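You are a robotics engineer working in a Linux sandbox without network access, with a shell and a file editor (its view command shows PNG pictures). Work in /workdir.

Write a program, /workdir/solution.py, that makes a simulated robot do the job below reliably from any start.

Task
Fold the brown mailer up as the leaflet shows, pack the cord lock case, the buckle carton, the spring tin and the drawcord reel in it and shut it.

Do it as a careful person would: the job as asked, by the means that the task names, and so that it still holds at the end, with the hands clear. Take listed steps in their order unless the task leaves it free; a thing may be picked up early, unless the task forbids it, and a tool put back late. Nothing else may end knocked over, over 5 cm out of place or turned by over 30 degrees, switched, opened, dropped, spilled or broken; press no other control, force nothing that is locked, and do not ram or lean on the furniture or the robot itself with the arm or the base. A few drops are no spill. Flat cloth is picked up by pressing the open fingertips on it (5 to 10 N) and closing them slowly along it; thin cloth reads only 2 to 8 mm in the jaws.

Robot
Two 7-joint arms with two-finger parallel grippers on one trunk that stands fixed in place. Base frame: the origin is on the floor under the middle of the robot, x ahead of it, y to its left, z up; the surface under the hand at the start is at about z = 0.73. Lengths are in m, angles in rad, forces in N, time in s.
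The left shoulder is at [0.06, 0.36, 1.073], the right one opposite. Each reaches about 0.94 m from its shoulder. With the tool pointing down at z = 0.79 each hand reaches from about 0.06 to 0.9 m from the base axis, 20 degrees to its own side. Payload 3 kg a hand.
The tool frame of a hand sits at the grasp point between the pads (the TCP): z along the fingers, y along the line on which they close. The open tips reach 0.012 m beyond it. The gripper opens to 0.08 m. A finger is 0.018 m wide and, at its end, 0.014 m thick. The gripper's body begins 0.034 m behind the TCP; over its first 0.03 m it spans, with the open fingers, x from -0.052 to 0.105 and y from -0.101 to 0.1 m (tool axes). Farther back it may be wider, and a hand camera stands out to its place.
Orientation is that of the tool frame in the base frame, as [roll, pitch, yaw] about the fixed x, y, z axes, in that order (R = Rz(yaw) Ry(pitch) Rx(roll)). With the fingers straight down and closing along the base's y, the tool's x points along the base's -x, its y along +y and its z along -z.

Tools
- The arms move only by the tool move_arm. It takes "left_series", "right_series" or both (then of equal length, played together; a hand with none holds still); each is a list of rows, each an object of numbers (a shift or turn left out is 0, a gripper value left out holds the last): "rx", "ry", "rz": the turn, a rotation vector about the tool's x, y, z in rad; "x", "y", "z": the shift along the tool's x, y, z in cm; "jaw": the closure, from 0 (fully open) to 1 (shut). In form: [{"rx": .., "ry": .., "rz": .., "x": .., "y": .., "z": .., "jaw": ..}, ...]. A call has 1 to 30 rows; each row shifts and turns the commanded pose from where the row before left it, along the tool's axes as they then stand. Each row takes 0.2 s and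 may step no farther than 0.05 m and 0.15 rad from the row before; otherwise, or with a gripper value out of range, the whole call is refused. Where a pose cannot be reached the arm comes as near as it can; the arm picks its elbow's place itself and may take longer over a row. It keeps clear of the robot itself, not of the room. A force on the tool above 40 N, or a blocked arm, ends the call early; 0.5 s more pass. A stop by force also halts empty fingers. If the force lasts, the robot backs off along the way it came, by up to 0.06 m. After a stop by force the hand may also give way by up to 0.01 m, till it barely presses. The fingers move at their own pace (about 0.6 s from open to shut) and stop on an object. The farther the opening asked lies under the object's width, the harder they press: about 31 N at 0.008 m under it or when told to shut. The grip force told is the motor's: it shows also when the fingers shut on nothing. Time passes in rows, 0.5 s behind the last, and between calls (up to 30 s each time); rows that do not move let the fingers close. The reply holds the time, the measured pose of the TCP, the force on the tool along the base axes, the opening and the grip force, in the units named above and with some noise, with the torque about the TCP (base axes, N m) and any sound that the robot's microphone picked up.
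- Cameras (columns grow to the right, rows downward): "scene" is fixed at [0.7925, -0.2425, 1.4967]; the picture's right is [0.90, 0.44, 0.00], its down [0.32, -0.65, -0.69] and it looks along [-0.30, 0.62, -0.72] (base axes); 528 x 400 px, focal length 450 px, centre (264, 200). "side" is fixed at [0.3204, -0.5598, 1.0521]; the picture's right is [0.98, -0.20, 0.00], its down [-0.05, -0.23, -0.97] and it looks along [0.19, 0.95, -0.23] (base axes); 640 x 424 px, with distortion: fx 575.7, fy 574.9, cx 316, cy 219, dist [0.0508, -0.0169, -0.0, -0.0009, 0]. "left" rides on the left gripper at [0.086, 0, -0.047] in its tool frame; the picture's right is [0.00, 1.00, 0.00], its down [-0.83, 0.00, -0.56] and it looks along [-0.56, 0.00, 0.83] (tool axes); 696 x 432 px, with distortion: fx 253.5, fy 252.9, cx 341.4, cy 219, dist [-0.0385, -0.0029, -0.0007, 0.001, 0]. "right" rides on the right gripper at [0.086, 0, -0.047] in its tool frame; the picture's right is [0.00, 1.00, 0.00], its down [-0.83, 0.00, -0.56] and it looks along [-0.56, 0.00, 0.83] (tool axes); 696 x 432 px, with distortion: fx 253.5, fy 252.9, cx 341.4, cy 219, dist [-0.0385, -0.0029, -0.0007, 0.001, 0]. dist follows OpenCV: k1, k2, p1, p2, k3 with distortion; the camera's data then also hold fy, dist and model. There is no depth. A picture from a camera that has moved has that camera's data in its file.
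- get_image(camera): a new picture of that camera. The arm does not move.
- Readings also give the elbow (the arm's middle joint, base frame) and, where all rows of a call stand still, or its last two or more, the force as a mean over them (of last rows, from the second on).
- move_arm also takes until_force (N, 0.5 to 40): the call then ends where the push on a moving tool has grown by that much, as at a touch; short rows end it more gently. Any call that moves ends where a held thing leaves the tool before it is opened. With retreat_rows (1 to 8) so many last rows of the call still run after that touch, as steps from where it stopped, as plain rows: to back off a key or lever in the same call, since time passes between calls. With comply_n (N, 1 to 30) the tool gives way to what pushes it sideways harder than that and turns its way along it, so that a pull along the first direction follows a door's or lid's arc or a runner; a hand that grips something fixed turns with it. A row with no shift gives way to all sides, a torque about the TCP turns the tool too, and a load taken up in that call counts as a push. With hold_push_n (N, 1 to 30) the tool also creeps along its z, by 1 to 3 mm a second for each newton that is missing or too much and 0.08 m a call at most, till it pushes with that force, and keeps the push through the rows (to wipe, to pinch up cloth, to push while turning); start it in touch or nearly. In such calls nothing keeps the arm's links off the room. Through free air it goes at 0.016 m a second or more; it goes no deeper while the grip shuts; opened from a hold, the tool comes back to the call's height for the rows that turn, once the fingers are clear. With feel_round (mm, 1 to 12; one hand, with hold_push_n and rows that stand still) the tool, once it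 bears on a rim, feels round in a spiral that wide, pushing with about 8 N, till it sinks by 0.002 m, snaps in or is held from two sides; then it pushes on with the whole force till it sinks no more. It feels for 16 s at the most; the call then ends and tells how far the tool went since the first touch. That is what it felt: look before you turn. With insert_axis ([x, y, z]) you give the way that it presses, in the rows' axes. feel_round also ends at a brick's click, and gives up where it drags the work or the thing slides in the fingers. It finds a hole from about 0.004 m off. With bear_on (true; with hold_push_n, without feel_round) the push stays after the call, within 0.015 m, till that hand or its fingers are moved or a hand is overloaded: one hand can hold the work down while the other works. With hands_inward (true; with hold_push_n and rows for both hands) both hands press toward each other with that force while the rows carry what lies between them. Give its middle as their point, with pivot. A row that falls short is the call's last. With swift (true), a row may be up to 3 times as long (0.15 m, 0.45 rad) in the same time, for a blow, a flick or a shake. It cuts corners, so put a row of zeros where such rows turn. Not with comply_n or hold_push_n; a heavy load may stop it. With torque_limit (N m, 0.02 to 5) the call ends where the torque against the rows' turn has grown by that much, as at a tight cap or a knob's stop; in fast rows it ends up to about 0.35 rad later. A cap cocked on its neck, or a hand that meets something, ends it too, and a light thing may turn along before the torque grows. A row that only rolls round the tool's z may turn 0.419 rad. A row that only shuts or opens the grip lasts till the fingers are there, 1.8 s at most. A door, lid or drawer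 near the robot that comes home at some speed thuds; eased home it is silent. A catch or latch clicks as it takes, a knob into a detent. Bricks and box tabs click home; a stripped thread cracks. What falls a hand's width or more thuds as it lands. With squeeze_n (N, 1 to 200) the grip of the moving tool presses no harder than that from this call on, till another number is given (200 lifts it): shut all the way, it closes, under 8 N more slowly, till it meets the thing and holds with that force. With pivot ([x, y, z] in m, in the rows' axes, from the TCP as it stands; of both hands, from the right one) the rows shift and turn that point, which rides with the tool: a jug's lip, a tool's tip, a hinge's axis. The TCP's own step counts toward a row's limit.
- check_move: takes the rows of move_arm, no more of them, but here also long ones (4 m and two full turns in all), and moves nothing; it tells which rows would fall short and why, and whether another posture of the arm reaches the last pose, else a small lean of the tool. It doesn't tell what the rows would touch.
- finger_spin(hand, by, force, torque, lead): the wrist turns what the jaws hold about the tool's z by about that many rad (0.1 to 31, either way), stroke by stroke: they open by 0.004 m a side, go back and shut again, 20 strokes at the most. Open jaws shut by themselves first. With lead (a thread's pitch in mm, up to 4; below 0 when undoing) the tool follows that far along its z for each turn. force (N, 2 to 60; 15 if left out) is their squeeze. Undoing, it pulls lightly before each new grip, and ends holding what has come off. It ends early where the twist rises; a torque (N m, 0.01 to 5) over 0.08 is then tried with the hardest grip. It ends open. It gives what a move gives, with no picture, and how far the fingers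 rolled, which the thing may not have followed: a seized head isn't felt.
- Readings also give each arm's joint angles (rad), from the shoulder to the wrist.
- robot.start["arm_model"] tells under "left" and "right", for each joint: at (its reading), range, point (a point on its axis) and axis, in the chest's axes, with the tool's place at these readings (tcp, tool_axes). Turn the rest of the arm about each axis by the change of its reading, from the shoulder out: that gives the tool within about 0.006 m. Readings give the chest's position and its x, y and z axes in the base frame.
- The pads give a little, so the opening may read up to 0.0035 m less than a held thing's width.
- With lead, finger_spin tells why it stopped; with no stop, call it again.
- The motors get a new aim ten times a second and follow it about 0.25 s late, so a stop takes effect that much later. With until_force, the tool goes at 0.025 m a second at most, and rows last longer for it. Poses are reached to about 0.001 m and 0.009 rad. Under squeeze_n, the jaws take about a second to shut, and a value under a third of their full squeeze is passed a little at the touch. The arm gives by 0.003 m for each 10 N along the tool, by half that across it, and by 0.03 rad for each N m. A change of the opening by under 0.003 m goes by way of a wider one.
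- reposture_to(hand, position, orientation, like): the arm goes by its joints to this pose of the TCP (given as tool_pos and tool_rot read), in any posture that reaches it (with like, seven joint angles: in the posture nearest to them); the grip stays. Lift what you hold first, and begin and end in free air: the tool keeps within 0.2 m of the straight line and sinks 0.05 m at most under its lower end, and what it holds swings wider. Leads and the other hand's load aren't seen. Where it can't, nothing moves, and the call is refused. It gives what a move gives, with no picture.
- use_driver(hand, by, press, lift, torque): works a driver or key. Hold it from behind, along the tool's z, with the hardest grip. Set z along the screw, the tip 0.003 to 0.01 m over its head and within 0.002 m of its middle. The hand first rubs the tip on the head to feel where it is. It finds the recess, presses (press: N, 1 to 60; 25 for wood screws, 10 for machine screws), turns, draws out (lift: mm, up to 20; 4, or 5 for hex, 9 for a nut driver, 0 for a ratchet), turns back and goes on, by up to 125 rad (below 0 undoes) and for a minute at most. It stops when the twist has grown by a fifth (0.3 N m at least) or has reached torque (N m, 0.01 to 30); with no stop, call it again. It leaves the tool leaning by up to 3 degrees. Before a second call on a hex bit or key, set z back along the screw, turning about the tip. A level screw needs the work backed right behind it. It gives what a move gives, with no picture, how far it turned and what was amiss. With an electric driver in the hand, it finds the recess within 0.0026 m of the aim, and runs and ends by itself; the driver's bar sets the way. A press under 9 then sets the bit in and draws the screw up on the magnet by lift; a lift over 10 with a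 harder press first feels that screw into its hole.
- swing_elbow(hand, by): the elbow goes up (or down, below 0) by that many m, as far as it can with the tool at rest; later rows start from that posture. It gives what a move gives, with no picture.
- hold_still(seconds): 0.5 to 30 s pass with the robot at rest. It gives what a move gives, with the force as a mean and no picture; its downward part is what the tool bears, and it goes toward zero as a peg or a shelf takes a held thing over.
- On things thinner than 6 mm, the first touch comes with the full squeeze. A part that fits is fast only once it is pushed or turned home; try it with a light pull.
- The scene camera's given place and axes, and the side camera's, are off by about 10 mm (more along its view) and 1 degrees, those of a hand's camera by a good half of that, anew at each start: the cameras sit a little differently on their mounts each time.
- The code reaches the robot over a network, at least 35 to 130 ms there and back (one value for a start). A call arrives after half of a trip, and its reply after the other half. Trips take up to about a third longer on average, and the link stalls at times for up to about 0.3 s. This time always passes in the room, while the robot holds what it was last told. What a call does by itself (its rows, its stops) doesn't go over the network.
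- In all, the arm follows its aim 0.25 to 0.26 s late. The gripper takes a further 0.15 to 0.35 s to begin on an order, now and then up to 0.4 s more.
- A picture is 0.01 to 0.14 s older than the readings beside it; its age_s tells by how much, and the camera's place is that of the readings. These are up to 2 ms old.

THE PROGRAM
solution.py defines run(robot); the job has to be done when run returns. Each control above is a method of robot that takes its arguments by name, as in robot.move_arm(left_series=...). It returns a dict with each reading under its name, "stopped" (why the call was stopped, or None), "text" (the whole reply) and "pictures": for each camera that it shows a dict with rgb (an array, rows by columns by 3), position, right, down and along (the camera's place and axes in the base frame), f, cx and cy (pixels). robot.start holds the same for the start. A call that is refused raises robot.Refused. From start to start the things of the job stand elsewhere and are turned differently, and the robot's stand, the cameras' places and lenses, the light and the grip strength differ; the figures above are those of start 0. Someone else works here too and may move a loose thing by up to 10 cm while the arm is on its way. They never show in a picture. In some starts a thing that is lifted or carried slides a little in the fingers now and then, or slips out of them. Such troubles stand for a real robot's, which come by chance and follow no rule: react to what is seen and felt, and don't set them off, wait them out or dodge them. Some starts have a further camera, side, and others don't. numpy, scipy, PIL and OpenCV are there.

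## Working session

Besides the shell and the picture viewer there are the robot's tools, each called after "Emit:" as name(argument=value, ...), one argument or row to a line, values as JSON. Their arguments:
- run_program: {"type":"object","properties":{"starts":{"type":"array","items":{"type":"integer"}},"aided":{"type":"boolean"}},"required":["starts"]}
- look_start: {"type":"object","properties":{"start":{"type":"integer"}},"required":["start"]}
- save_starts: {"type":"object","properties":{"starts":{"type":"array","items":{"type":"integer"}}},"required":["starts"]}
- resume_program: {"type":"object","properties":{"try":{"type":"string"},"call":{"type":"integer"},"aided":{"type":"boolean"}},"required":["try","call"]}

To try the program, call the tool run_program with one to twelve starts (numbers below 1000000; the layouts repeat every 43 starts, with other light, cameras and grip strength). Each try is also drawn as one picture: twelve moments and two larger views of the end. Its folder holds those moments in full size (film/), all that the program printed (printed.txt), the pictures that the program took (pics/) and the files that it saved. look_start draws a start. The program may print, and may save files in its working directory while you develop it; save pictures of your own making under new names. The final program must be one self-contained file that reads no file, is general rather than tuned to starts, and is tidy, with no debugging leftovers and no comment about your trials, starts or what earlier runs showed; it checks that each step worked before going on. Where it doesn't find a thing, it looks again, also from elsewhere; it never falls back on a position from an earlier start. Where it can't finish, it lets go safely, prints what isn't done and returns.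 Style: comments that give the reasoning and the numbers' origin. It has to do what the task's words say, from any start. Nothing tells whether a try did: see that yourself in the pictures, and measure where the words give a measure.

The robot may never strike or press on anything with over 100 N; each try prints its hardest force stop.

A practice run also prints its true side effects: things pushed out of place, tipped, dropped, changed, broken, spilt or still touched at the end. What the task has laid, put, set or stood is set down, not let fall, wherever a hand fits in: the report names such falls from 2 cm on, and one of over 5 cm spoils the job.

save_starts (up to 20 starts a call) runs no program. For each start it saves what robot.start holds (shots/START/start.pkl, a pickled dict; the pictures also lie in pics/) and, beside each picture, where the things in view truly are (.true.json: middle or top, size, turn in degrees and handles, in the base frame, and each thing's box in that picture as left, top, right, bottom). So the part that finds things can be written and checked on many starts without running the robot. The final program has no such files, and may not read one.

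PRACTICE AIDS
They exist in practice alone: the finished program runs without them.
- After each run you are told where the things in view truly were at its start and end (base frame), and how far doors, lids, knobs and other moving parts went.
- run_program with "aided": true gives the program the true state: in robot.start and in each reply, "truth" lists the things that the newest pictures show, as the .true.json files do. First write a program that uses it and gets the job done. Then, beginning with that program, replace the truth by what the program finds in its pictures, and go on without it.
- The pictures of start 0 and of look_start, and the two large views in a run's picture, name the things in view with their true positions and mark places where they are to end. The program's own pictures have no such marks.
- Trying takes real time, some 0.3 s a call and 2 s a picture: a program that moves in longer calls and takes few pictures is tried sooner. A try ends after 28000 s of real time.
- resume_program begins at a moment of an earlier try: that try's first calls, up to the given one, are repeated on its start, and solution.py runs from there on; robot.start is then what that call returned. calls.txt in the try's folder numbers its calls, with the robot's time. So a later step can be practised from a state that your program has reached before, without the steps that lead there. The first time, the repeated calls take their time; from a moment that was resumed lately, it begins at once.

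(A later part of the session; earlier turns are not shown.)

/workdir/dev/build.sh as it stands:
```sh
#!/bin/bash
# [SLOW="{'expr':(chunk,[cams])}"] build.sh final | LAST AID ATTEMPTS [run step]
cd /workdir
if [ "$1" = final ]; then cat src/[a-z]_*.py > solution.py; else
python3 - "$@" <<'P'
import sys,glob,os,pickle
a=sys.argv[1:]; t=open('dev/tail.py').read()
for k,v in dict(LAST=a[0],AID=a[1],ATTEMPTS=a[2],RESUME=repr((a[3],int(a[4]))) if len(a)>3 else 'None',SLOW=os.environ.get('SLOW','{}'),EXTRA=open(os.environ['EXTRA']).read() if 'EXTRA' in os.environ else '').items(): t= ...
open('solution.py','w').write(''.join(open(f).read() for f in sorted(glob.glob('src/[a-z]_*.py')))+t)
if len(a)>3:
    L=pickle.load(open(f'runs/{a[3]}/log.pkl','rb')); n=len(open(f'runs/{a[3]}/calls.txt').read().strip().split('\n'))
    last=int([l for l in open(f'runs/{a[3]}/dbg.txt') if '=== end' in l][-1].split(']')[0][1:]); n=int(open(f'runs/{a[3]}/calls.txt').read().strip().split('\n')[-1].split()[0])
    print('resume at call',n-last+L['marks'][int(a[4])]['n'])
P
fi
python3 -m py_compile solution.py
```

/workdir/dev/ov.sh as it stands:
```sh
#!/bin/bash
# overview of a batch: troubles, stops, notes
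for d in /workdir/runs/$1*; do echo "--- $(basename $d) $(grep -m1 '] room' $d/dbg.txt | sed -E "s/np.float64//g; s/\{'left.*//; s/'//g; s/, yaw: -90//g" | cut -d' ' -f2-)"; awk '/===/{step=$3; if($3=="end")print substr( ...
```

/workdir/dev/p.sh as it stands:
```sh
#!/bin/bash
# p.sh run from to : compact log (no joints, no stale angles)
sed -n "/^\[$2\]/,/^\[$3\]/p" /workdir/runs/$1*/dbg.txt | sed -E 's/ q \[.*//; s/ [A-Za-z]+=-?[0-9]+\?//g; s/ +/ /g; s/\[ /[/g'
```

```bash
cd /workdir; ls dev; cat dev/dbg*.py 2>/dev/null | head -200; cat dev/ed.py
```

```text
all.sh
build.sh
costmap.py
data.py
e1.py
e2.py
e3.py
e4.py
e5.py
e6.py
e7.py
e8.py
e9.py
ed.py
exp_ik.py
geo.py
ikfit.py
kin.py
lay.py
lib0.py
lib1.py
lib2.py
lib3.py
lib4.py
mk.sh
mk3.sh
mk4.sh
mk43.py
mock.py
mock2.py
mock3.py
mont.py
o1.py
ov.sh
p.sh
p1.py
p2.py
p3.py
paths.py
rect.py
relook.py
rowsof.py
st.py
t1.py
t2.py
t3.py
t4.py
t5.py
t6.py
t7.py
tail.py
v1.py
v2.py
v3.py
v4.py
v5.py
v6.py
v7.py
x_drag.py
def sub(f,a,b):
    f='/workdir/'+f; s=open(f).read(); assert s.count(a)==1,(f,a,s.count(a)); open(f,'w').write(s.replace(a,b))
def between(f,a,b,new):
    f='/workdir/'+f; s=open(f).read(); assert s.count(a)==1,(f,a,s.count(a)); i=s.index(a); j=s.index(b,i) if b else len(s); open(f,'w').write(s[:i]+new+s[j:])
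```

```bash
cd /workdir; cat dev/tail.py; dev/ov.sh 053
```

```text
# ================= DEV ONLY =================
import pickle, time, json, os, sys, linecache
SLOW = __SLOW__
np.set_printoptions(precision=1, suppress=True, linewidth=200)
LAST = __LAST__
RESUME = __RESUME__
AID = __AID__
TN = {'front wall': 'front', 'back wall': 'back', 'tuck flap': 'tuck', 'left lid wing': 'left wing', 'right lid wing': 'right wing'}
AB = {'base': 'R', 'front': 'F', 'back': 'B', 'lid': 'L', 'tuck': 'T'}
for s_ in ('left', 'right'):
    for a_, b_ in (('outer wall', 'O'), ('wall top', 'P'), ('inner wall', 'I'), ('front ear', 'fe'), ('back ear', 'be'), ('wing', 'W')): AB[s_ + ' ' + a_] = s_[0] + b_
DBG = []
def dbg(*a): DBG.append(' '.join(map(str, a)))
_print = print
print = dbg
class Count:
    def __init__(s, robot): s._r = robot; s.n = 0; s.Refused = robot.Refused; s.start = robot.start; s.T = {}; s.fresh = set(); s.note(robot.start); s.clock = 0
    def note(s, r):
        t = r.get('truth') or []; t = t['things'] if isinstance(t, dict) else t
        s.T.update({x['name']: x for x in t}); s.fresh = {x['name'] for x in t}; s.clock = float((re.search(r'(?:clock|time)\D{0,4}([\d.]+)', r.get('text', '')) or [0, s.__dict__.get('clock', 0)])[1])
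    def __getattr__(s, name):
        def call(**kw):
            s.n += 1; r = getattr(s._r, name)(**kw); s.note(r)
            notes = [l for l in r['text'].split('\n') if l and not l.startswith(('clock', 'left_', 'right_', 'chest', 'left joints allow', 'right joints allow', 'stopped', 'stops so far', 'picture'))]
            if notes and name != 'get_image': dbg(f'[{s.n}] NOTE', notes)
            if r.get('stopped'): dbg(f'[{s.n}] STOP', r['stopped'][:150])
            return r
        return call
    def true(s):
        m = s.T.get('brown mailer')
        if not m: return None
        st = {'x': m['centre'][0] * 1000, 'y': m['centre'][1] * 1000, 'yaw': m['yaw'], 'base': m['tilt']}
        for n, t in s.T.items():
            k = TN.get(n[13:], n[13:])
            if 'now' in t and k in AB: st[k] = t['now']
        return st
_Bot = Bot
class Bot(_Bot):
    def say(s, *a): dbg(f'[{s.robot.n}]', *a)
    def angles(s, hand):
        t = s.robot.true()
        if not t: return ''
        m = s.robot.T['brown mailer']; R, o = s.frame[hand]; d = R.T @ (np.array(m['centre']) * 1000 - o)
        return ' '.join(f"{AB[k]}={v:.0f}{'' if any(TN.get(n[13:], n[13:]) == k for n in s.robot.fresh) else '?'}" for k, v in t.items() if k in AB and k != 'base' and abs(v) > 2.5) + f" M({d[0]:.0f},{d[1]:.0f},{d[2]:.0f}) y{wrap(m['yaw'] - np.degrees(np.arctan2(R[1, 0], R[0, 0]))):.0f} t{m['tilt']}"
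    def together(s, ways, *a, **kw):
        f = sys._getframe(1)
        while f.f_code.co_name in ('go', 'grip', 'shift', 'rise', 'together'): f = f.f_back
        src = linecache.getline('solution.py', f.f_lineno).strip(); n = len(next(iter(ways.values())))
        for key, (chunk, cams) in SLOW.items():
            if not kw.pop('whole', 0) and n > chunk and eval(key, {'fn': f.f_code.co_name, 'src': src, 'n': n, **f.f_locals}):
                for i in range(0, n, chunk):
                    s.together({h: w[i:i + chunk] for h, w in ways.items()}, *a, **kw)
                    for c in cams: s.robot.get_image(camera=c)
                return
        try: super().together(ways, *a, **kw)
        finally:
            for h in ways: s.say('   ', f'{f.f_code.co_name}:{f.f_lineno}', h[0], np.round(s.pose(h)[0]).astype(int), 'e', s.short(h), 'F', s.force(h), 'w', round(s.width(h), 1), '|', s.angles(h), 'q', np.array2string(s.joints(h)[0], precision=2))
    def swing(s, hand, way, leave_room=None):
        s.lastplan = None
        try: super().swing(hand, way, leave_room)
        except Exception: s.say('   swing FAILED', hand, s.lastplan and s.lastplan[1], s.joints(hand)); raise
        q, c = s.lastplan
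        s.say('   swing', hand[0], f'cost {c:.1f}', q[0], '' if np.abs(q[0] - s.joints(hand)[0]).max() < 0.15 else f'DIFFERS {s.joints(hand)[0]}')
    def plan(s, *a):
        s.lastplan = super().plan(*a); return s.lastplan
    def shot(s, hand, picture=None):
        picture = s.robot.get_image(camera=hand)['pictures'][hand]
        s.taken.append(dict(n=s.robot.n, hand=hand, reply={k: v for k, v in s.reply.items() if k.startswith(('left', 'right'))}, true=s.robot.true(), things={k: v for k, v in s.robot.T.items() if k in ITEMS}))
        return super().shot(hand, picture)
    def report(s, t, share, prior, doubt, hands):
        e = {k: wrap(s.state.get(k, 0) - t.get(k, 0)) if k not in 'xy' else s.state[k] - t[k] for k in s.state}
        d = rot(Z, -t['yaw']) @ vec(e['x'], e['y'], 0)
        s.say('LOOK', ''.join(h[0] for h in hands), f"{share:.2f} err({d[0]:.1f},{d[1]:.1f}) {e['yaw']:.1f}", ' '.join(f'{AB[k]}{s.state[k]:.0f}({e[k]:+.0f})' for k in e if k in AB and (abs(e[k]) > 2.5 or k in doubt)))
        return e, d
    def look(s, hands, doubt=None):
        prior = dict(s.state); t0 = time.time(); fail = None
        try: super().look(hands, doubt)
        except Trouble as e: fail = e
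        t = s.robot.true(); s.looks.append(dict(n=s.robot.n, count=len(hands), prior=prior, doubt=doubt or {}, got=dict(s.state), share=SHARE[0]))
        if t:
            e, d = s.report(t, SHARE[0], prior, doubt or {}, hands)
            if AID and (fail or np.abs(d).max() > 4 or abs(e['yaw']) > 2.5 or any(abs(e[k]) > 12 and not ('ear' in k and min(s.state[k], t.get(k, 0)) > 55) for k in (doubt or {}))):
                s.say('!!! AIDED', fail); fail = None; s.expect({k: v for k, v in t.items() if k in 'x y yaw' or k in (doubt or {})})
                for h in hands: s.set_frame(h, s.state)
        else: s.say('LOOK', f'{SHARE[0]:.2f}', {AB.get(k, k): round(v) for k, v in s.state.items()})
        if fail: raise fail
    def spot(s, name, shots, area):
        ok = super().spot(name, shots, area); t = s.robot.T.get(name)
        if ok and t: i = s.items[name]; s.say('SPOT', name, f"({i['x']:.0f},{i['y']:.0f}) err({i['x'] - t['centre'][0] * 1000:.1f},{i['y'] - t['centre'][1] * 1000:.1f}) {0 if is_round(name) else wrap(2 * (i['yaw'] - t['yaw'])) / 2:.0f} score {i['score']:.2f}")
        else: s.say('SPOT', name, ok and s.items[name])
        return ok
SHARE = [0]; _fit = fit_mailer
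def fit_mailer(*a):
    r = _fit(*a); SHARE[0] = r[1]; return r
KEEP = ('aim', 'frame', 'room', 'high', 'mount', 'state', 'items', 'holding', 'packed', 'settled', 'first_place', 'place')
def run(robot):
    t0 = time.time(); r = Count(robot); first = 0
    if RESUME:
        log = pickle.load(open(f'/workdir/runs/{RESUME[0]}/log.pkl', 'rb')); first = RESUME[1]
        r.start = {**robot.start, **log['model']}
    bot = Bot(r); bot.taken = []; bot.looks = []; marks = {}
    if RESUME:
        m = log['marks'][first]; room = Room.__new__(Room); room.__dict__ = m['room']; m['room'] = room; r.T = {**m.pop('T'), **r.T}; m.pop('n'); bot.__dict__.update(m)
    try:
        for number, (name, step) in list(enumerate(STEPS))[first:LAST + 1]:
            bot.say(f'=== {number} {name} t={r.clock:.0f} real {time.time() - t0:.0f}')
            if number: marks[number] = pickle.loads(pickle.dumps({**{k: getattr(bot, k) for k in KEEP}, 'room': bot.room.__dict__, 'T': r.T, 'n': r.n}))
            if not achieve(bot, name, step): print('Not done:', name); break
            if number == 0:
                bot.say('room', bot.room.edge, bot.room.wall, bot.room.foot(bot.place['y']), bot.first_place, bot.place, bot.mount)
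                if r.true(): bot.report(r.true(), 0, {}, {}, '')
        else:
            if LAST + 1 < len(STEPS): marks[LAST + 1] = pickle.loads(pickle.dumps({**{k: getattr(bot, k) for k in KEEP}, 'room': bot.room.__dict__, 'T': r.T, 'n': r.n}))
    finally:
        bot.say(f'=== end t={r.clock:.0f} real {time.time() - t0:.0f}', bot.angles('left'))
        open('dbg.txt', 'w').write('\n'.join(DBG) + '\n'); _print(DBG[-1][:60])
        pickle.dump(dict(marks=marks, taken=bot.taken, looks=bot.looks, mount=bot.mount, model={k: r.start[k] for k in ('arm_model', 'chest position', 'chest axes')}), open('log.pkl', 'wb'))
ATTEMPTS = __ATTEMPTS__

__EXTRA__
--- 053_start1 room 304.0 598.0 762.0 {x: 420, y: 78.0} {x: 490, y: 78.0} 
  7: [194] STOP stopped in row 3 (left hand): the arm was blocked (arm near the other arm)
  7: rolling in the right wall: stopped in row 3 (left hand): the arm was blocked (arm near the other arm)
  7: rolling in the right wall: the right inner wall is jammed
  7: rolling in the right wall: the right inner wall is jammed
  7: rolling in the right wall: the right inner wall is jammed
  7: Not done: rolling in the right wall
[273] === end t=569 real 906 rbe=76? B=77? rO=51? rP=37 rI=63 rfe=68 F=64? lbe=74 lO=36? lfe=68? M(1,0,1) y1 t0
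--- 053_start10 room 254.0 550.0 734.0 {x: (399.0), y: 30.0} {x: 490, y: 30.0} 
  2: [20] NOTE ['the left forearm leant on something, up to 4 N']
  2: [20] STOP stopped (left hand): the force on the tool passed its limit at 58 N 
  2: raising the front wall: stopped (left hand): the force on the tool passed its limit at 58 N 
  2: [21] STOP stopped in row 2 (left hand): the arm was blocked (hand on something outside)
  2: [33] NOTE ['the left forearm leant on something, up to 8 N']
  2: [33] STOP stopped (right hand): the force on the tool passed its limit at 40 N 
  2: raising the front wall: stopped (right hand): the force on the tool passed its limit at 40 N 
  2: [34] STOP stopped in row 1 (left hand): the arm was blocked (hand on something outside)
  2: [46] STOP stopped (left hand): the arm was blocked (hand on something outside)
  2: raising the front wall: stopped (left hand): the arm was blocked (hand on something outside)
  2: raising the front wall: it found no way there; nothing moved
  2: Not done: raising the front wall
[60] === end t=104 real 131  M(1,-1,2) y-0 t0
--- 053_start14 room 306.0 550.0 762.0 {x: (405.0), y: 30.0} {x: 490, y: 30.0} 
  2: raising the front wall: the front stands at 99 degrees
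  3: bending the back crease: the front stands at 109 degrees
  4: [88] STOP stopped in row 4 (right hand): the force on the tool passed its limit at 41 N 
  4: [89] STOP stopped in row 4 (right hand): the force on the tool passed its limit at 40 N 
  4: [90] STOP stopped in row 4 (right hand): the force on the tool passed its limit at 45 N 
  4: raising the back wall: stopped in row 4 (right hand): the force on the tool passed its limit at 45 N 
  7: [211] STOP stopped in row 4 (left hand): the arm was blocked (arm near the other arm)
  7: rolling in the right wall: stopped in row 4 (left hand): the arm was blocked (arm near the other arm)
  7: rolling in the right wall: the right inner wall is jammed
  7: rolling in the right wall: the right inner wall is jammed
  7: rolling in the right wall: the right hand fell short
  7: Not done: rolling in the right wall
[289] === end t=594 real 905 rbe=77 B=77? rO=51 rP=32 rI=65 L=3 rfe=68 F=64? lbe=82? lO=38? lfe=67? M(0,-4,1) y1 t0
--- 053_start18 room 256.0 550.0 740.0 {x: (399.0), y: 30.0} {x: 490, y: 30.0} 
  3: [68] NOTE ['the left forearm leant on something, up to 44 N']
  3: [68] STOP stopped in row 7 (left hand): the arm was blocked
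  3: bending the back crease: stopped in row 7 (left hand): the arm was blocked
  3: bending the back crease: the mailer does not look as it should
  3: bending the back crease: the mailer does not look as it should
  3: bending the back crease: the mailer does not look as it should
  3: Not done: bending the back crease
[84] === end t=161 real 215 L=5? B=19? F=49? M(1,-89,20) y0 t20
--- 053_start22 room 354.0 552.0 814.0 {x: 420, y: 32.0} {x: 490, y: 32.0} 
  6: [138] STOP stopped in row 21 (right hand): the force on the tool passed its limit at 40 N 
  16: shutting the lid: the lid has not stayed shut
[361] === end t=715 real 1138 B=84? rO=90 rbe=90? F=88? rP=91 rfe=90 rI=88? L=96? lO=90 rW=95 lI=90 lfe=90 lbe=89 lP=89 lW=95 T=82? M(1,0,1) y0 t0
--- 053_start3 room 206.0 702.0 802.0 {x: 420, y: 182.0} {x: 490, y: 182.0} 
  7: [226] STOP stopped in row 1 (right hand): the held thing left the tool
  7: rolling in the right wall: stopped in row 1 (right hand): the held thing left the tool
  7: [228] STOP stopped in row 4 (right hand): the held thing left the tool
  7: rolling in the right wall: the right hand fell short
  7: rolling in the right wall: the right hand fell short
  7: rolling in the right wall: the right hand fell short
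  7: Not done: rolling in the right wall
[297] === end t=599 real 925 rI=63 rP=44 L=4 rbe=80 rO=58 B=79 lbe=75? lO=25? F=65 rfe=73 lfe=67? M(-1,-2,5) y1 t2
--- 053_start4 room 354.0 550.0 810.0 {x: 420, y: 30.0} {x: 490, y: 30.0} 
  1: [22] STOP stopped in row 3 (left hand): the held thing left the tool
  1: making room: stopped in row 3 (left hand): the held thing left the tool
  2: [50] NOTE ['the left forearm leant on something, up to 23 N']
  2: [50] STOP stopped in row 30 (left hand): the arm was blocked (forearm on something outside)
  2: raising the front wall: stopped in row 30 (left hand): the arm was blocked (forearm on something outside)
  2: [51] NOTE ['the left forearm leant on something, up to 18 N']
  2: [51] STOP stopped in row 1 (left hand): the arm was blocked (forearm on something outside)
  2: [52] NOTE ['the left forearm leant on something, up to 4 N']
  2: raising the front wall: the front stands at 1 degrees
  3: bending the back crease: the front stands at 106 degrees
  4: raising the back wall: the back stands at 22 degrees
  4: [167] NOTE ['left hand out of reach, approached as far as the arm can: row 4 (row 4: the arm would meet the other arm; short by 0.009 m and 
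  4: raising the back wall: the left hand fell short
  4: [168] NOTE ['left hand out of reach, approached as far as the arm can: row 1 (row 1: the arm would meet the other arm; short by 0.005 m and 
  4: [185] NOTE ['left hand out of reach, approached as far as the arm can: row 4 (row 4: the arm would meet the other arm; short by 0.011 m and 
  4: raising the back wall: the left hand fell short
  4: [186] NOTE ['left hand out of reach, approached as far as the arm can: row 1 (row 1: the arm would meet the other arm; short by 0.005 m and 
  4: [203] NOTE ['left hand out of reach, approached as far as the arm can: row 4 (row 4: the arm would meet the other arm; short by 0.01 m and 0
  4: raising the back wall: the left hand fell short
  4: [204] NOTE ['left hand out of reach, approached as far as the arm can: row 1 (row 1: the arm would meet the other arm; short by 0.005 m and 
  4: Not done: raising the back wall
[206] === end t=376 real 487 B=19 F=71 L=98 T=4 M(0,-1,1) y-0 t0
--- 053_start8 room 304.0 600.0 780.0 {x: 420, y: 80.0} {x: 490, y: 80.0} 
  2: [30] NOTE ['right hand out of reach, approached as far as the arm can: row 1 (row 1: the arm would meet the other arm; short by 0.026 m and 
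  2: raising the front wall: the right hand fell short
  2: [33] NOTE ['right hand out of reach, approached as far as the arm can: row 5 (row 5: the arm would meet the other arm; short by 0.022 m and 
  2: raising the front wall: the mailer does not look as it should
  2: [47] NOTE ['the left forearm leant on something, up to 48 N']
  2: [47] STOP stopped in row 1 (left hand): the arm was blocked (forearm on something outside)
  2: [48] NOTE ['the left forearm leant on something, up to 21 N']
  2: [49] NOTE ['the left forearm leant on something, up to 12 N']
  2: raising the front wall: the mailer does not look as it should
  2: [62] NOTE ['the left forearm leant on something, up to 51 N']
  2: [62] STOP stopped in row 1 (left hand): the arm was blocked (forearm on something outside)
  2: [63] NOTE ['the left forearm leant on something, up to 21 N']
  2: [64] NOTE ['the left forearm leant on something, up to 31 N']
  2: [64] STOP stopped in row 2 (left hand): the arm was blocked
  2: raising the front wall: stopped in row 2 (left hand): the arm was blocked
  2: [65] NOTE ['the left forearm leant on something, up to 39 N']
  2: [65] STOP stopped in row 6 (left hand): the arm was blocked
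  2: Not done: raising the front wall
[65] === end t=145 real 174 F=54 M(-99,-73,2) y-23 t0
```

```bash
cd /workdir; dev/p.sh 053_start3 205 228 | cut -c1-260; echo; dev/p.sh 053_start1 185 195 | cut -c1-260;  echo; grep -n 'hold_front_upright\|pinch:' runs/053_start22/dbg.txt | cut -c1-250 | tail -12
```

```text
[205] swing:769 r [213 -24 299] e [-1.1 -0. -0.5] F [0.1 -1. -0.5] w 0.1 | L=5 B=78 lbe=76 lO=35 lfe=67 M(0,-0,2) y-0 t0
[206] swing r cost 49.2 [0.1 -0.1 0.6 2.3 0.1 0.9 -0.9] 
[207] LOOK r 0.99 err(-0.9,0.1) 0.4 F67(-4) L7(+3) lfe73(+6) rfe73(+6)
[208] approach:881 r [222 -28 97] e [-2.8 2.2 1. ] F [0.6 -0.1 0.3] w 0.1 | L=4 rO=42 B=78 lbe=76 rfe=67 M(1,-0,2) y-0 t0
[210] fold_right_flap:1697 r [99 -67 92] e [0.6 -0.7 -0.1] F [1.6 -2.2 1.3] w 65.5 | rI=10 rP=12 L=4 rbe=102 rO=92 lbe=76 F=65 rfe=95 M(-1,-1,4) y-0 t2
[211] fold_right_flap:1698 l [-74 52 153] e [-1.5 4.4 6.3] F [-0.4 2. 11.8] w 2.4 | rI=9 rP=12 L=9 rbe=103 rO=92 F=65 rfe=94 M(-2,-1,2) y-0 t0
[212] fold_right_flap:1699 r [81 -31 73] e [0.7 -2. 2. ] F [2.1 -3.8 2.4] w 66.2 | rI=9 rP=57 L=7 rbe=90 rO=90 F=87 rfe=90 M(-0,-0,2) y1 t0
[213] fold_right_flap:1701 r [74 -35 57] e [0.4 -0.6 1.5] F [0.1 -0.3 2.2] w 57.3 | rI=14 rP=97 L=6 rbe=90 rO=90 F=86 rfe=90 M(-0,1,1) y1 t0
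[214] fold_right_flap:1702 r [72 -22 47] e [1.4 -0.3 0.4] F [-0.5 -0.8 1.3] w 50.9 | rI=25 rP=98 L=6 rbe=90 rO=90 F=86 rfe=90 M(-0,-0,1) y1 t0
[215] seat_wall:1641 r [87 -22 34] e [-1. -0.3 0.9] F [-2. -1.5 2.2] w 19.7 | rI=77 rP=87 L=6 rbe=89 rO=89 F=84 rfe=89 M(1,-0,1) y1 t0
[216] seat_wall:1642 r [88 -22 32] e [-0.6 -0.4 3.5] F [-0.1 -2.9 10. ] w 16.3 | rI=92 rP=77 L=6 rbe=90 rO=90 F=83 rfe=90 M(1,-0,1) y1 t0
[217] seat_wall:1645 r [88 -22 32] e [-0.4 -0.3 3.5] F [0.5 -4.1 9.6] w 16.3 | rI=92 rP=77 L=6 rbe=90 rO=90 F=83 rfe=90 M(1,-0,1) y1 t0
[218] release:896 l [-116 51 210] e [0.9 -0.1 -0.5] F [-0. -0.2 0.2] w 50.3 | rI=92 rP=77 rbe=89 rO=90 B=83 F=83 rfe=89 M(0,-0,1) y1 t0
[219] swing:769 l [-116 52 301] e [-0.5 0.5 0.3] F [-0.6 -0.1 -0.5] w 50.3 | rI=92 rP=77 L=5 rbe=89 rO=89 B=83 F=83 rfe=89 M(1,-0,1) y1 t0
[220] swing l cost 6.9 [1.4 -0.9 -1. 2.6 -0.8 1.3 -0.6] 
[221] LOOK l 0.98 err(-0.2,0.9) 0.1 rbe73(-16) rfe73(-16) rP85(+8)
[222] approach:881 l [-66 -68 101] e [0.1 0.9 4. ] F [0.4 0.2 1.1] w 50.3 | rI=94 rP=76 rbe=89 rO=89 B=82 lO=33 F=82 rfe=89 lfe=73 M(-1,0,1) y-0 t0
[223] pinch:1298 l [-66 -62 51] e [-0. -1.4 0.9] F [0.1 -0.1 0.7] w 50.3 | rI=95 rP=76 rbe=89 rO=89 lbe=76 lO=34 F=82 rfe=89 lfe=73 M(-1,0,1) y-0 t0
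[224] pinch:1299 l [-66 -62 51] e [-0.3 -1.4 1.1] F [-0.2 1.4 0.2] w 3.0 | rI=96 rP=75 rbe=89 rO=89 lbe=76 lO=33 F=83 rfe=89 lfe=74 M(-1,-1,1) y-0 t0
[225] hold_front_upright:1628 l [-66 -56 48] e [-0.1 -0.9 4.6] F [0.1 -1.6 13.4] w 3.0 | rI=96 rP=75 rbe=89 rO=89 lbe=76 lO=9 F=90 rfe=90 lfe=72 M(-1,-1,1) y-0 t0
[226] STOP stopped in row 1 (right hand): the held thing left the tool; the commanded pose is now the measured one
[226] seat_wall:1655 r [90 -21 35] e [0. 0. 0.] F [-0.4 -0.3 -0.8] w 13.0 | rI=109 rP=70 rbe=90 rO=90 lbe=76 lO=10 F=90 rfe=90 lfe=72 M(-0,1,1) y1 t0
rolling in the right wall: stopped in row 1 (right hand): the held thing left the tool; the commanded pose is now the measured one
[227] release:896 l [-79 -56 126] e [-2. 0.4 -0.8] F [-0.5 -0.2 0.8] w 49.5 | rI=109 rP=69 rbe=90 rO=90 B=82 F=82 rfe=90 lfe=67 M(-1,1,2) y-0 t0
[228] STOP stopped in row 4 (right hand): the held thing left the tool; the commanded pose is now the measured one

[185] seat_wall:1642 r [88 -22 32] e [-0.4 -1.1 4.1] F [-2.1 -2.6 8.9] w 19.0 | rbe=89 rO=89 rP=86 L=5 rI=79 rfe=89 F=84 M(1,1,1) y2 t0
[186] seat_wall:1645 r [88 -22 32] e [-0.1 -1. 4. ] F [-2. -2.9 9. ] w 19.0 | rbe=89 rO=89 rP=85 L=5 rI=80 rfe=89 F=84 M(1,1,1) y2 t0
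[187] release:896 l [-116 51 210] e [0.5 1.2 -0.1] F [-0.1 0.7 -0.3] w 50.3 | rbe=89 B=84 rO=89 rP=85 rI=80 rfe=89 F=83 M(2,-1,1) y1 t0
[188] swing:769 l [-118 51 301] e [-0.5 1.1 1. ] F [0.2 -0.8 0.8] w 50.3 | rbe=89 B=83 rO=89 rP=85 rI=81 rfe=89 F=83 M(1,2,1) y2 t0
[189] swing l cost 6.4 [-0.2 -0.4 0.7 2.5 0.3 1. -1.3] 
[190] LOOK l 0.97 err(0.4,0.2) 0.3 lfe73(+3) lO28(-7) rbe73(-16) rfe73(-16) rO91(+3) rI95(+13)
[191] approach:881 l [-66 -68 101] e [2.4 -2.4 2.3] F [0.2 -0.1 0.7] w 50.3 | rbe=89 B=83 rO=89 rP=84 rI=82 rfe=89 F=83 lO=27 lfe=70 M(-0,-0,1) y-0 t0
[192] pinch:1298 l [-66 -62 51] e [-0.2 0.1 -1.1] F [0.1 0.3 0.1] w 50.3 | rbe=89 rO=89 rP=84 rI=83 rfe=89 F=83 lbe=75 lO=27 lfe=70 M(-0,-0,1) y-0 t0
[193] pinch:1299 l [-66 -62 51] e [-0.3 -0.2 -0.9] F [-0.9 -0.2 0.7] w 2.9 | rbe=89 rO=89 rP=84 rI=83 rfe=89 F=83 lbe=75 lO=27 lfe=70 M(-0,-0,1) y-0 t0
[194] STOP stopped in row 3 (left hand): the arm was blocked (arm near the other arm); the commanded pose is now the measured one
[194] hold_front_upright:1628 l [-67 -60 50] e [0. 0. 0.] F [-1. -0.4 0. ] w 2.9 | rbe=89 rO=89 rP=82 rI=86 rfe=89 F=84 lbe=75 lO=25 lfe=70 M(-0,-0,2) y-0 t0
rolling in the right wall: stopped in row 3 (left hand): the arm was blocked (arm near the other arm); the commanded pose is now the measured one
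[195] release:896 l [-79 -66 124] e [1.1 -0.2 0.4] F [-0.8 0. -0.8] w 50.2 | rbe=89 B=83 rO=89 rP=79 rI=89 rfe=89 F=83 lO=28 lfe=70 M(-0,2,2) y-1 t0
[185] approach:881 r [250 -15 135] e [-0.8 -1.1 2. ] F [-0.9 -0.2 0.3] w 0.1 | B=73 L=9 lbe=78 M(0,-1,2) y-0 t0
[186] raise_flap:1555 l [-74 109 235] e [-0.2 0.1 0.4] F [0.8 0.1 0.2] w 2.9 | B=69 rfe=67 lbe=77 M(1,-0,88) y-0 t1
[187] raise_flap:1557 r [222 -15 65] e [1.1 0.8 1.4] F [0.9 0.1 0.2] w 0.1 | B=69 rfe=67 lbe=77 M(1,7,87) y-0 t0
[188] raise_flap:1558 l [-74 88 152] e [-0.7 1.7 2.5] F [-2. 1.1 5.9] w 2.9 | rbe=72 rO=28 rP=10 rI=10 L=3 rfe=67 lbe=77 M(-1,-3,3) y-0 t1
[188] raise_flap:1558 r [194 -15 66] e [-1.1 -0.2 1.3] F [0.6 -0.6 -0.7] w 0.1 | rbe=72 rO=28 rP=10 rI=10 L=3 rfe=67 lbe=77 M(-1,5,3) y-0 t1
[189] raise_flap:1563 r [103 -28 104] e [0.7 0.6 1.5] F [1.7 -0.3 0.8] w 0.1 | rbe=89 rO=88 rP=7 rI=6 L=5 rfe=88 lbe=77 M(-1,2,2) y-1 t0
[191] raise_flap:1565 r [214 -28 72] e [1.3 0. -0.2] F [-0.8 -0.6 -0.3] w 0.1 | rbe=72 rO=46 L=5 rfe=67 lbe=77 M(-1,3,2) y-0 t0
[192] raise_flap:1566 r [214 -28 296] e [0.4 -1.2 0.8] F [0.5 -0.7 0.2] w 0.1 | B=72 L=5 lbe=77 lO=35 lfe=67 M(-1,3,2) y-0 t0
[193] LOOK r 0.97 err(0.2,1.4) -0.6 F65(-6) lbe73(-4) lfe73(+6) rfe73(+6) rO48(+2)
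[193] === 7 rolling in the right wall t=391 real 571
[194] swing r cost 12.1 [-1.6 0.7 2.1 2.5 -0.7 1.1 -0.6] 
[195] LOOK r 0.98 err(-0.2,1.5) -0.6 F65(-6) lbe73(-4) lfe73(+6) rfe73(+6)

128:[128]     pinch:1298 l [-74  93 154] e [ 0.5 -0.4  0.6] F [ 0.6  0.2 -0.2] w 60.3 | B=72 F=71? L=4 lO=46 lfe=67 lbe=74 M(2,-1,1) y0 t0 q [ 0.9  0.5 -0.7  2.1  1.3  1.2  1. ]
129:[129]     pinch:1299 l [-74  93 154] e [ 0.7 -0.5  0.8] F [0.1 0.7 0. ] w 2.4 | B=73 F=71? L=4 lO=46 lfe=67? lbe=74 M(2,-2,2) y0 t0 q [ 0.9  0.5 -0.7  2.1  1.3  1.2  1. ]
149:[148]     pinch:1298 r [125 -72  37] e [ 0.7 -0.1 -2.1] F [-0.6 -0.5 -0.7] w 40.0 | B=76? rbe=73 F=65 L=6 lO=44? lfe=67? lbe=74 M(1,-1,2) y-0 t0 q [ 0.9  0.4 -0.2  2.6  0.2  0.1 -1. ]
150:[149]     pinch:1299 r [125 -72  37] e [-1.   1.3  0.1] F [-1.6  1.9  5.6] w 2.6 | B=76? rbe=73 F=83 L=10 lO=44? lfe=67? lbe=74 M(1,-9,1) y-1 t0 q [ 1.   0.4 -0.2  2.6  0.2  0.1 -1. ]
182:[182]     pinch:1298 l [-66 -62  51] e [-1.  -0.3  1.1] F [-0.6  0.1  0. ] w 50.1 | B=83? rO=89 rbe=89 F=83 rP=81 rfe=89 rI=87 L=4? lO=32 lfe=74 lbe=74 M(1,-1,1) y0 t0 q [ 0.3  0.4  0.4  2.6  0.4 -0.1 -1.4]
183:[183]     pinch:1299 l [-66 -62  51] e [-1.2 -0.7  1.1] F [-0.5 -0.3  0.3] w 2.6 | B=83? rO=89 rbe=89 F=83 rP=80 rfe=89 rI=88 L=4? lO=32 lfe=73 lbe=74 M(1,-1,1) y-1 t0 q [ 0.3  0.4  0.4  2.7  0.4 -0.1 -1.4]
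184:[184]     hold_front_upright:1628 l [-66 -55  48] e [-1.1 -0.2  4.4] F [-1.4 -5.1 13.2] w 2.6 | B=83? rO=89 rbe=89 F=90 rP=80 rfe=89 rI=88 L=4? lO=9 lfe=71 lbe=74 M(1,-1,1) y-1 t0 q [ 0.2  0.4  0.4  2.6  0.3  0.1 -1.3]
199:[197]     pinch:1298 r [ 66 -54  51] e [ 0.8 -1.   1.1] F [-0.2 -0.4  1.1] w 49.7 | B=83 rO=90 rbe=89 F=90 rP=84 rfe=90 rI=96 L=4? lO=10? lfe=72 lbe=74 M(1,1,1) y-0 t0 q [ 0.7  0.4  0.   2.4  1.4  0.3 -2.2]
200:[198]     pinch:1299 r [ 66 -54  51] e [ 0.8 -0.6  2. ] F [-0.4  0.8  2.5] w 2.7 | B=83 rO=90 rbe=89 F=90 rP=84 rfe=90 rI=96 L=4? lO=10? lfe=71 lbe=74 M(1,0,2) y-0 t0 q [ 0.7  0.4  0.   2.4  1.4  0.3 -2.2]
201:[199]     hold_front_upright:1628 r [ 66 -56  48] e [ 0.9 -0.2  4.5] F [ 0.4  0.4 13.1] w 2.7 | B=83 rO=90 rbe=89 F=90 rP=84 rfe=90 rI=96 L=4? lO=10? lfe=71 lbe=74 M(1,0,2) y-0 t0 q [ 0.7  0.4  0.   2.4  1.5  0.3 -2.2]
290:[283]     pinch:1298 l [-62  60 202] e [ 0.1  0.5 -0.9] F [0.1 0.6 1.3] w 49.8 | B=84? rO=90 rbe=90 F=89 rP=90 rfe=90 rI=90 L=4 lO=90? lI=90? lfe=90? lbe=89? lP=89? M(2,-1,1) y-0 t0 q [ 0.3  0.2 -0.   2.3  1.4  0.9  0.8]
291:[284]     pinch:1299 l [-62  60 202] e [ 0.3  0.2 -1.1] F [0.  0.1 0. ] w 2.6 | B=84? rO=90 rbe=90 F=89 rP=90 rfe=90 rI=90 L=6 lO=90? lI=90? lfe=90? lbe=89? lP=89? M(2,-1,1) y-0 t0 q [ 0.3  0.2 -0.   2.3  1.4  0.9  0.8]
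```

```bash
cd /workdir; dev/p.sh 053_start4 120 160 | cut -c1-230; grep -h 'raise_back' runs/053_start22/dbg.txt runs/053_start1/dbg.txt runs/053_start3/dbg.txt | sed -E 's/ q \[.*//; s/ +/ /g' | cut -c1-200
```

```text
[120] approach:881 r [55 -97 87] e [0.3 -0.7 1.7] F [-0.4 -0.5 0.6] w 44.0 | F=53 M(-2,1,2) y0 t0
[121] pinch:1298 r [55 -77 45] e [0.2 0.1 0.5] F [0.2 0. 0.6] w 44.0 | F=53 M(-2,1,2) y0 t0
[122] pinch:1299 r [55 -77 45] e [0.2 1. 0.8] F [-1.6 2.5 0.6] w 2.9 | F=62 M(-2,1,2) y0 t1
[123] tip_up_base:1383 r [55 -51 104] e [0.2 1.5 -0.3] F [-1.6 2.3 -1.7] w 2.9 | B=21 F=50 L=6 M(-2,10,32) y0 t27
[124] tip_up_base:1384 l [-194 125 182] e [-0.8 1. -1. ] F [0.4 0.8 -0.7] w 70.4 | B=21 F=51 M(2,9,33) y0 t27
[125] tip_up_base:1386 r [55 -70 47] e [0.3 -0.2 -0.2] F [-0.1 -1.1 0.9] w 2.8 | B=17 F=72 M(-1,0,2) y0 t0
[126] tip_up_base:1388 r [55 -28 41] e [0.9 -0.4 0.7] F [0.4 0.4 3.1] w 2.8 | B=16 F=124 M(0,0,2) y0 t0
[128] tip_up_base:1390 r [55 -70 47] e [-0.4 -0.5 0.9] F [1.8 -1.9 6.4] w 2.8 | B=15 F=72 M(-1,-1,1) y0 t0
[129] release:896 r [55 -89 119] e [-1.3 -1.2 -2.4] F [-0.6 0.2 -0.1] w 49.5 | F=71 M(-1,2,17) y0 t16
[130] tip_up_base:1392 r [55 -89 200] e [-0.5 0.3 -0.8] F [-0. 0.7 0.5] w 49.5 | F=71 M(-1,2,17) y0 t15
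[131] LOOK r 0.99 err(0.6,-3.9) -0.3 F106(+35) L3(-3) B17(+2) R17(+2)
bending the back crease: the front stands at 106 degrees
[132] release:896 l [-219 125 251] e [-0.4 0.8 -0.3] F [-0.1 0.2 -0.3] w 79.8 | B=15 F=71 M(2,1,17) y0 t15
[133] swing l cost 0.3 [0.2 -0.3 0.1 2.5 0. 1. -1.3] 
[134] swing r cost 0.4 [0.5 -0.2 -0.1 2.4 -0. 1. -1.1] 
[136] LOOK lr 0.99 err(-0.3,-1.6) -0.2 F71(+0) L4(-1) B15(-0) R16(+1)
[136] === 4 raising the back wall t=250 real 311
[137] swing r cost 1.5 [0.3 -0.1 0.3 2.6 0.1 0.6 -1.1] 
[138] LOOK r 1.00 err(0.9,-2.2) -0.2 
[139] approach:881 r [168 0 55] e [-0.6 0.7 -1.8] F [-0.3 0.4 -0.6] w 79.6 | B=15 F=71 M(-1,2,17) y0 t15
[140] raise_back:1415 r [168 0 20] e [0.2 -0.1 -0.6] F [0.1 0.1 -1.2] w 79.6 | B=15 F=71 M(-1,0,2) y0 t1
[141] raise_back:1416 r [168 0 6] e [0.3 0.1 11.2] F [0. -3.1 32.6] w 79.9 | B=15 F=71 M(-1,0,2) y0 t0
[142] swing l cost 1.1 [0.7 0.7 -0.2 1.3 0.1 1.1 0.5] 
[143] LOOK l 0.99 err(-0.1,0.1) -0.0 
[144] approach:881 l [40 275 97] e [-0.5 -1. 0.5] F [0.1 0.3 -0.8] w 0.0 | F=71 L=3 M(0,-0,2) y0 t0
[145] raise_back:1424 l [20 70 185] e [0.9 1.1 0.9] F [1.4 1.5 2. ] w 0.0 | L=84 T=7 M(1,-4,2) y1 t0
[146] raise_back:1425 l [0 18 66] e [1.4 -0.2 2.2] F [0.7 -1.6 5.6] w 0.0 | B=28 F=71 L=137 T=4 M(1,-4,1) y1 t0
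[147] raise_back:1426 l [0 12 60] e [1.7 0.1 1.8] F [2.2 -1.4 4.5] w 0.0 | B=35 rW=-5 F=71 L=138 T=4 M(0,-4,1) y1 t0
[149] raise_back:1429 l [40 191 185] e [0.6 -0.3 1. ] F [-0.5 -0.2 -0.7] w 0.0 | F=71 L=84 T=4 M(0,-3,2) y1 t0
[150] raise_back:1430 l [40 191 296] e [-0.6 0.5 -0.4] F [0.2 0.4 0. ] w 0.0 | B=20 F=71 T=4 M(0,-3,2) y1 t0
[151] release:896 r [187 0 78] e [1. 0.4 -0.1] F [-0.8 0.2 -0.4] w 79.5 | F=71 L=84 T=4 M(0,-3,2) y1 t0
[152] raise_back:1432 r [187 0 296] e [-0.6 0.3 -2.4] F [0.5 -0.2 0.8] w 79.5 | B=20 L=84 T=4 M(0,-3,2) y1 t0
[153] LOOK r 0.75 err(0.5,-0.3) -0.2 L34(-50) B22(+2)
raising the back wall: the back stands at 22 degrees
[154] swing l cost 0.5 [0.4 -0.3 -0.1 2.5 -0. 1. -1.3] 
[155] swing r cost 0.3 [0.3 -0.2 0.1 2.4 0. 1. -1.2] 
[157] LOOK lr 0.98 err(-0.5,-0.2) -0.2 F71(-0) L82(-2) B18(-2) R0(+0)
[158] swing r cost 0.4 [0.5 -0.3 0.1 2.6 0. 0.8 -1.1] 
[159] LOOK r 0.93 err(0.7,-0.2) -0.2 
[160] approach:881 r [168 0 55] e [-1.3 -0.3 0. ] F [-0.7 -0.3 0.1] w 79.5 | B=20 F=71 L=84 M(-1,0,2) y0 t0
[68] raise_back:1415 r [168 0 20] e [-0.3 -0.2 0.9] F [-0.1 -0.4 -0.4] w 80.1 | B=16 F=70 L=6? M(2,-1,3) y-0 t2
[69] raise_back:1416 r [168 0 6] e [-0.4 -0.2 11.3] F [ 0.5 -6. 33.5] w 80.1 | B=16 F=70 L=6? M(2,-1,2) y-0 t0
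[74] raise_back:1424 l [ 20 70 185] e [-0. -0.6 0.5] F [-0.2 0.5 -0.4] w 0.0 | B=81 F=70? L=13 M(2,-2,2) y1 t0
[75] raise_back:1425 l [ 0 18 66] e [ 0.5 -0.3 0.7] F [0.6 0.3 1.7] w 0.0 | B=129 F=70 L=7 M(2,-2,2) y1 t0
[76] raise_back:1426 l [ 0 12 60] e [ 0.1 -0.2 0.8] F [-2.6 1.5 1.7] w 0.0 | B=135 F=70 L=7 M(2,-2,2) y1 t0
[78] raise_back:1429 l [ 40 191 185] e [ 0.8 -2.4 -0.8] F [-0.9 0.1 -0.5] w 0.0 | B=78 F=70? L=4 M(2,-2,2) y1 t0
[79] raise_back:1430 l [ 40 191 295] e [ 0.5 0.6 -0.3] F [-0.5 0.1 -1.6] w 0.0 | B=78 F=70 L=4? M(2,-2,2) y1 t0
[81] raise_back:1432 r [187 0 295] e [-1.1 0.1 2. ] F [-0.2 0.6 0.3] w 80.1 | B=78 F=70? L=4 M(2,-1,2) y1 t0
[80] raise_back:1415 r [168 0 20] e [-0.4 -1.2 -0.1] F [ 0. -0.4 0.7] w 79.9 | B=18 L=3? F=69 M(-0,-1,3) y-0 t1
[81] raise_back:1416 r [168 0 6] e [-0.2 -1. 11.5] F [-1.7 -6.5 34.3] w 79.9 | B=18 L=3? F=69 M(-0,-1,2) y-0 t0
[86] raise_back:1424 l [ 20 70 185] e [-0.5 -0.7 0.8] F [-0.3 0.2 0.3] w 0.0 | B=18? L=9 F=69? M(-0,-1,2) y-0 t0
[87] raise_back:1425 l [ 0 18 66] e [ 1. -0.5 -0.6] F [0.1 1. 1.7] w 0.0 | B=131 L=4 F=69 M(-0,-1,2) y-0 t0
[88] raise_back:1426 l [ 0 12 60] e [0. 0.1 0.7] F [1. 1.8 3.1] w 0.0 | B=136 L=4 F=69 M(-0,-1,2) y-0 t0
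[90] raise_back:1429 l [ 40 191 185] e [-0.8 -2. -1.8] F [-0.3 -0.6 -0.9] w 0.0 | B=79 F=69? M(-0,-0,2) y-0 t0
[91] raise_back:1430 l [ 40 191 293] e [ 0.4 1.1 -0.7] F [-0.2 -0.3 -0.5] w 0.0 | B=79 F=69 M(-0,-0,2) y-0 t0
[93] raise_back:1432 r [187 0 293] e [ 1.7 -1.9 1.2] F [0.9 0.2 0.2] w 79.9 | B=79 F=69? M(1,0,2) y-0 t0
[101] raise_back:1415 r [168 0 20] e [ 0.2 -0.3 0.4] F [-1.6 0.2 4.3] w 79.8 | L=7? B=15 F=70 M(1,-1,3) y-0 t1
[102] raise_back:1416 r [168 0 6] e [ 0.5 0.7 11.6] F [ 0.7 -3.5 26. ] w 79.9 | L=7? B=15 F=70 M(1,-1,2) y-0 t0
[107] raise_back:1424 l [ 20 70 185] e [2.5 1.7 0.8] F [-0.3 0.6 0.2] w 0.0 | L=13 B=15? F=70? M(-1,-0,2) y1 t0
[108] raise_back:1425 l [ 0 18 66] e [-0.6 1. -0.3] F [ 0.2 -0.4 1.9] w 0.0 | L=8 B=129 F=70 M(-1,-1,2) y1 t0
[109] raise_back:1426 l [ 0 12 60] e [0.5 0.7 0.4] F [0. 2.6 1.6] w 0.0 | L=8 B=135 F=70 M(-1,-1,2) y1 t0
[111] raise_back:1429 l [ 40 191 185] e [ 2.2 -1.7 0.5] F [-0.4 -0.3 0.8] w 0.0 | L=5 B=78 F=70? M(-2,-1,2) y1 t0
[112] raise_back:1430 l [ 40 191 295] e [ 2.5 -2.5 -1.9] F [ 0.4 -0.3 1.1] w 0.0 | L=5? B=78 F=70 M(-2,-1,2) y1 t0
[114] raise_back:1432 r [187 0 295] e [-3.6 -0.1 -0.7] F [ 0.5 -0.1 0.2] w 79.8 | L=5 B=78 F=70? M(1,-2,2) y1 t0
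```

```bash
cd /workdir; SLOW="{'fn==\"raise_back\" and n>8 and \"1:-6\" in src':(1,['scene'])}" dev/build.sh 4 0 2; grep -n 'def together' -A14 dev/tail.py | head -5; sed -i 's/for c in cams: s.robot.get_image(camera=c)/for c in cams: s.robot.get_image(camera=c); s.say("      pic", s.angles("left"))/' dev/tail.py; SLOW="{'fn==\"raise_back\" and n>8 and \"1:-6\" in src':(1,['scene'])}" dev/build.sh 4 0 2
```

```text
47:    def together(s, ways, *a, **kw):
48-        f = sys._getframe(1)
49-        while f.f_code.co_name in ('go', 'grip', 'shift', 'rise', 'together'): f = f.f_back
50-        src = linecache.getline('solution.py', f.f_lineno).strip(); n = len(next(iter(ways.values())))
51-        for key, (chunk, cams) in SLOW.items():
```

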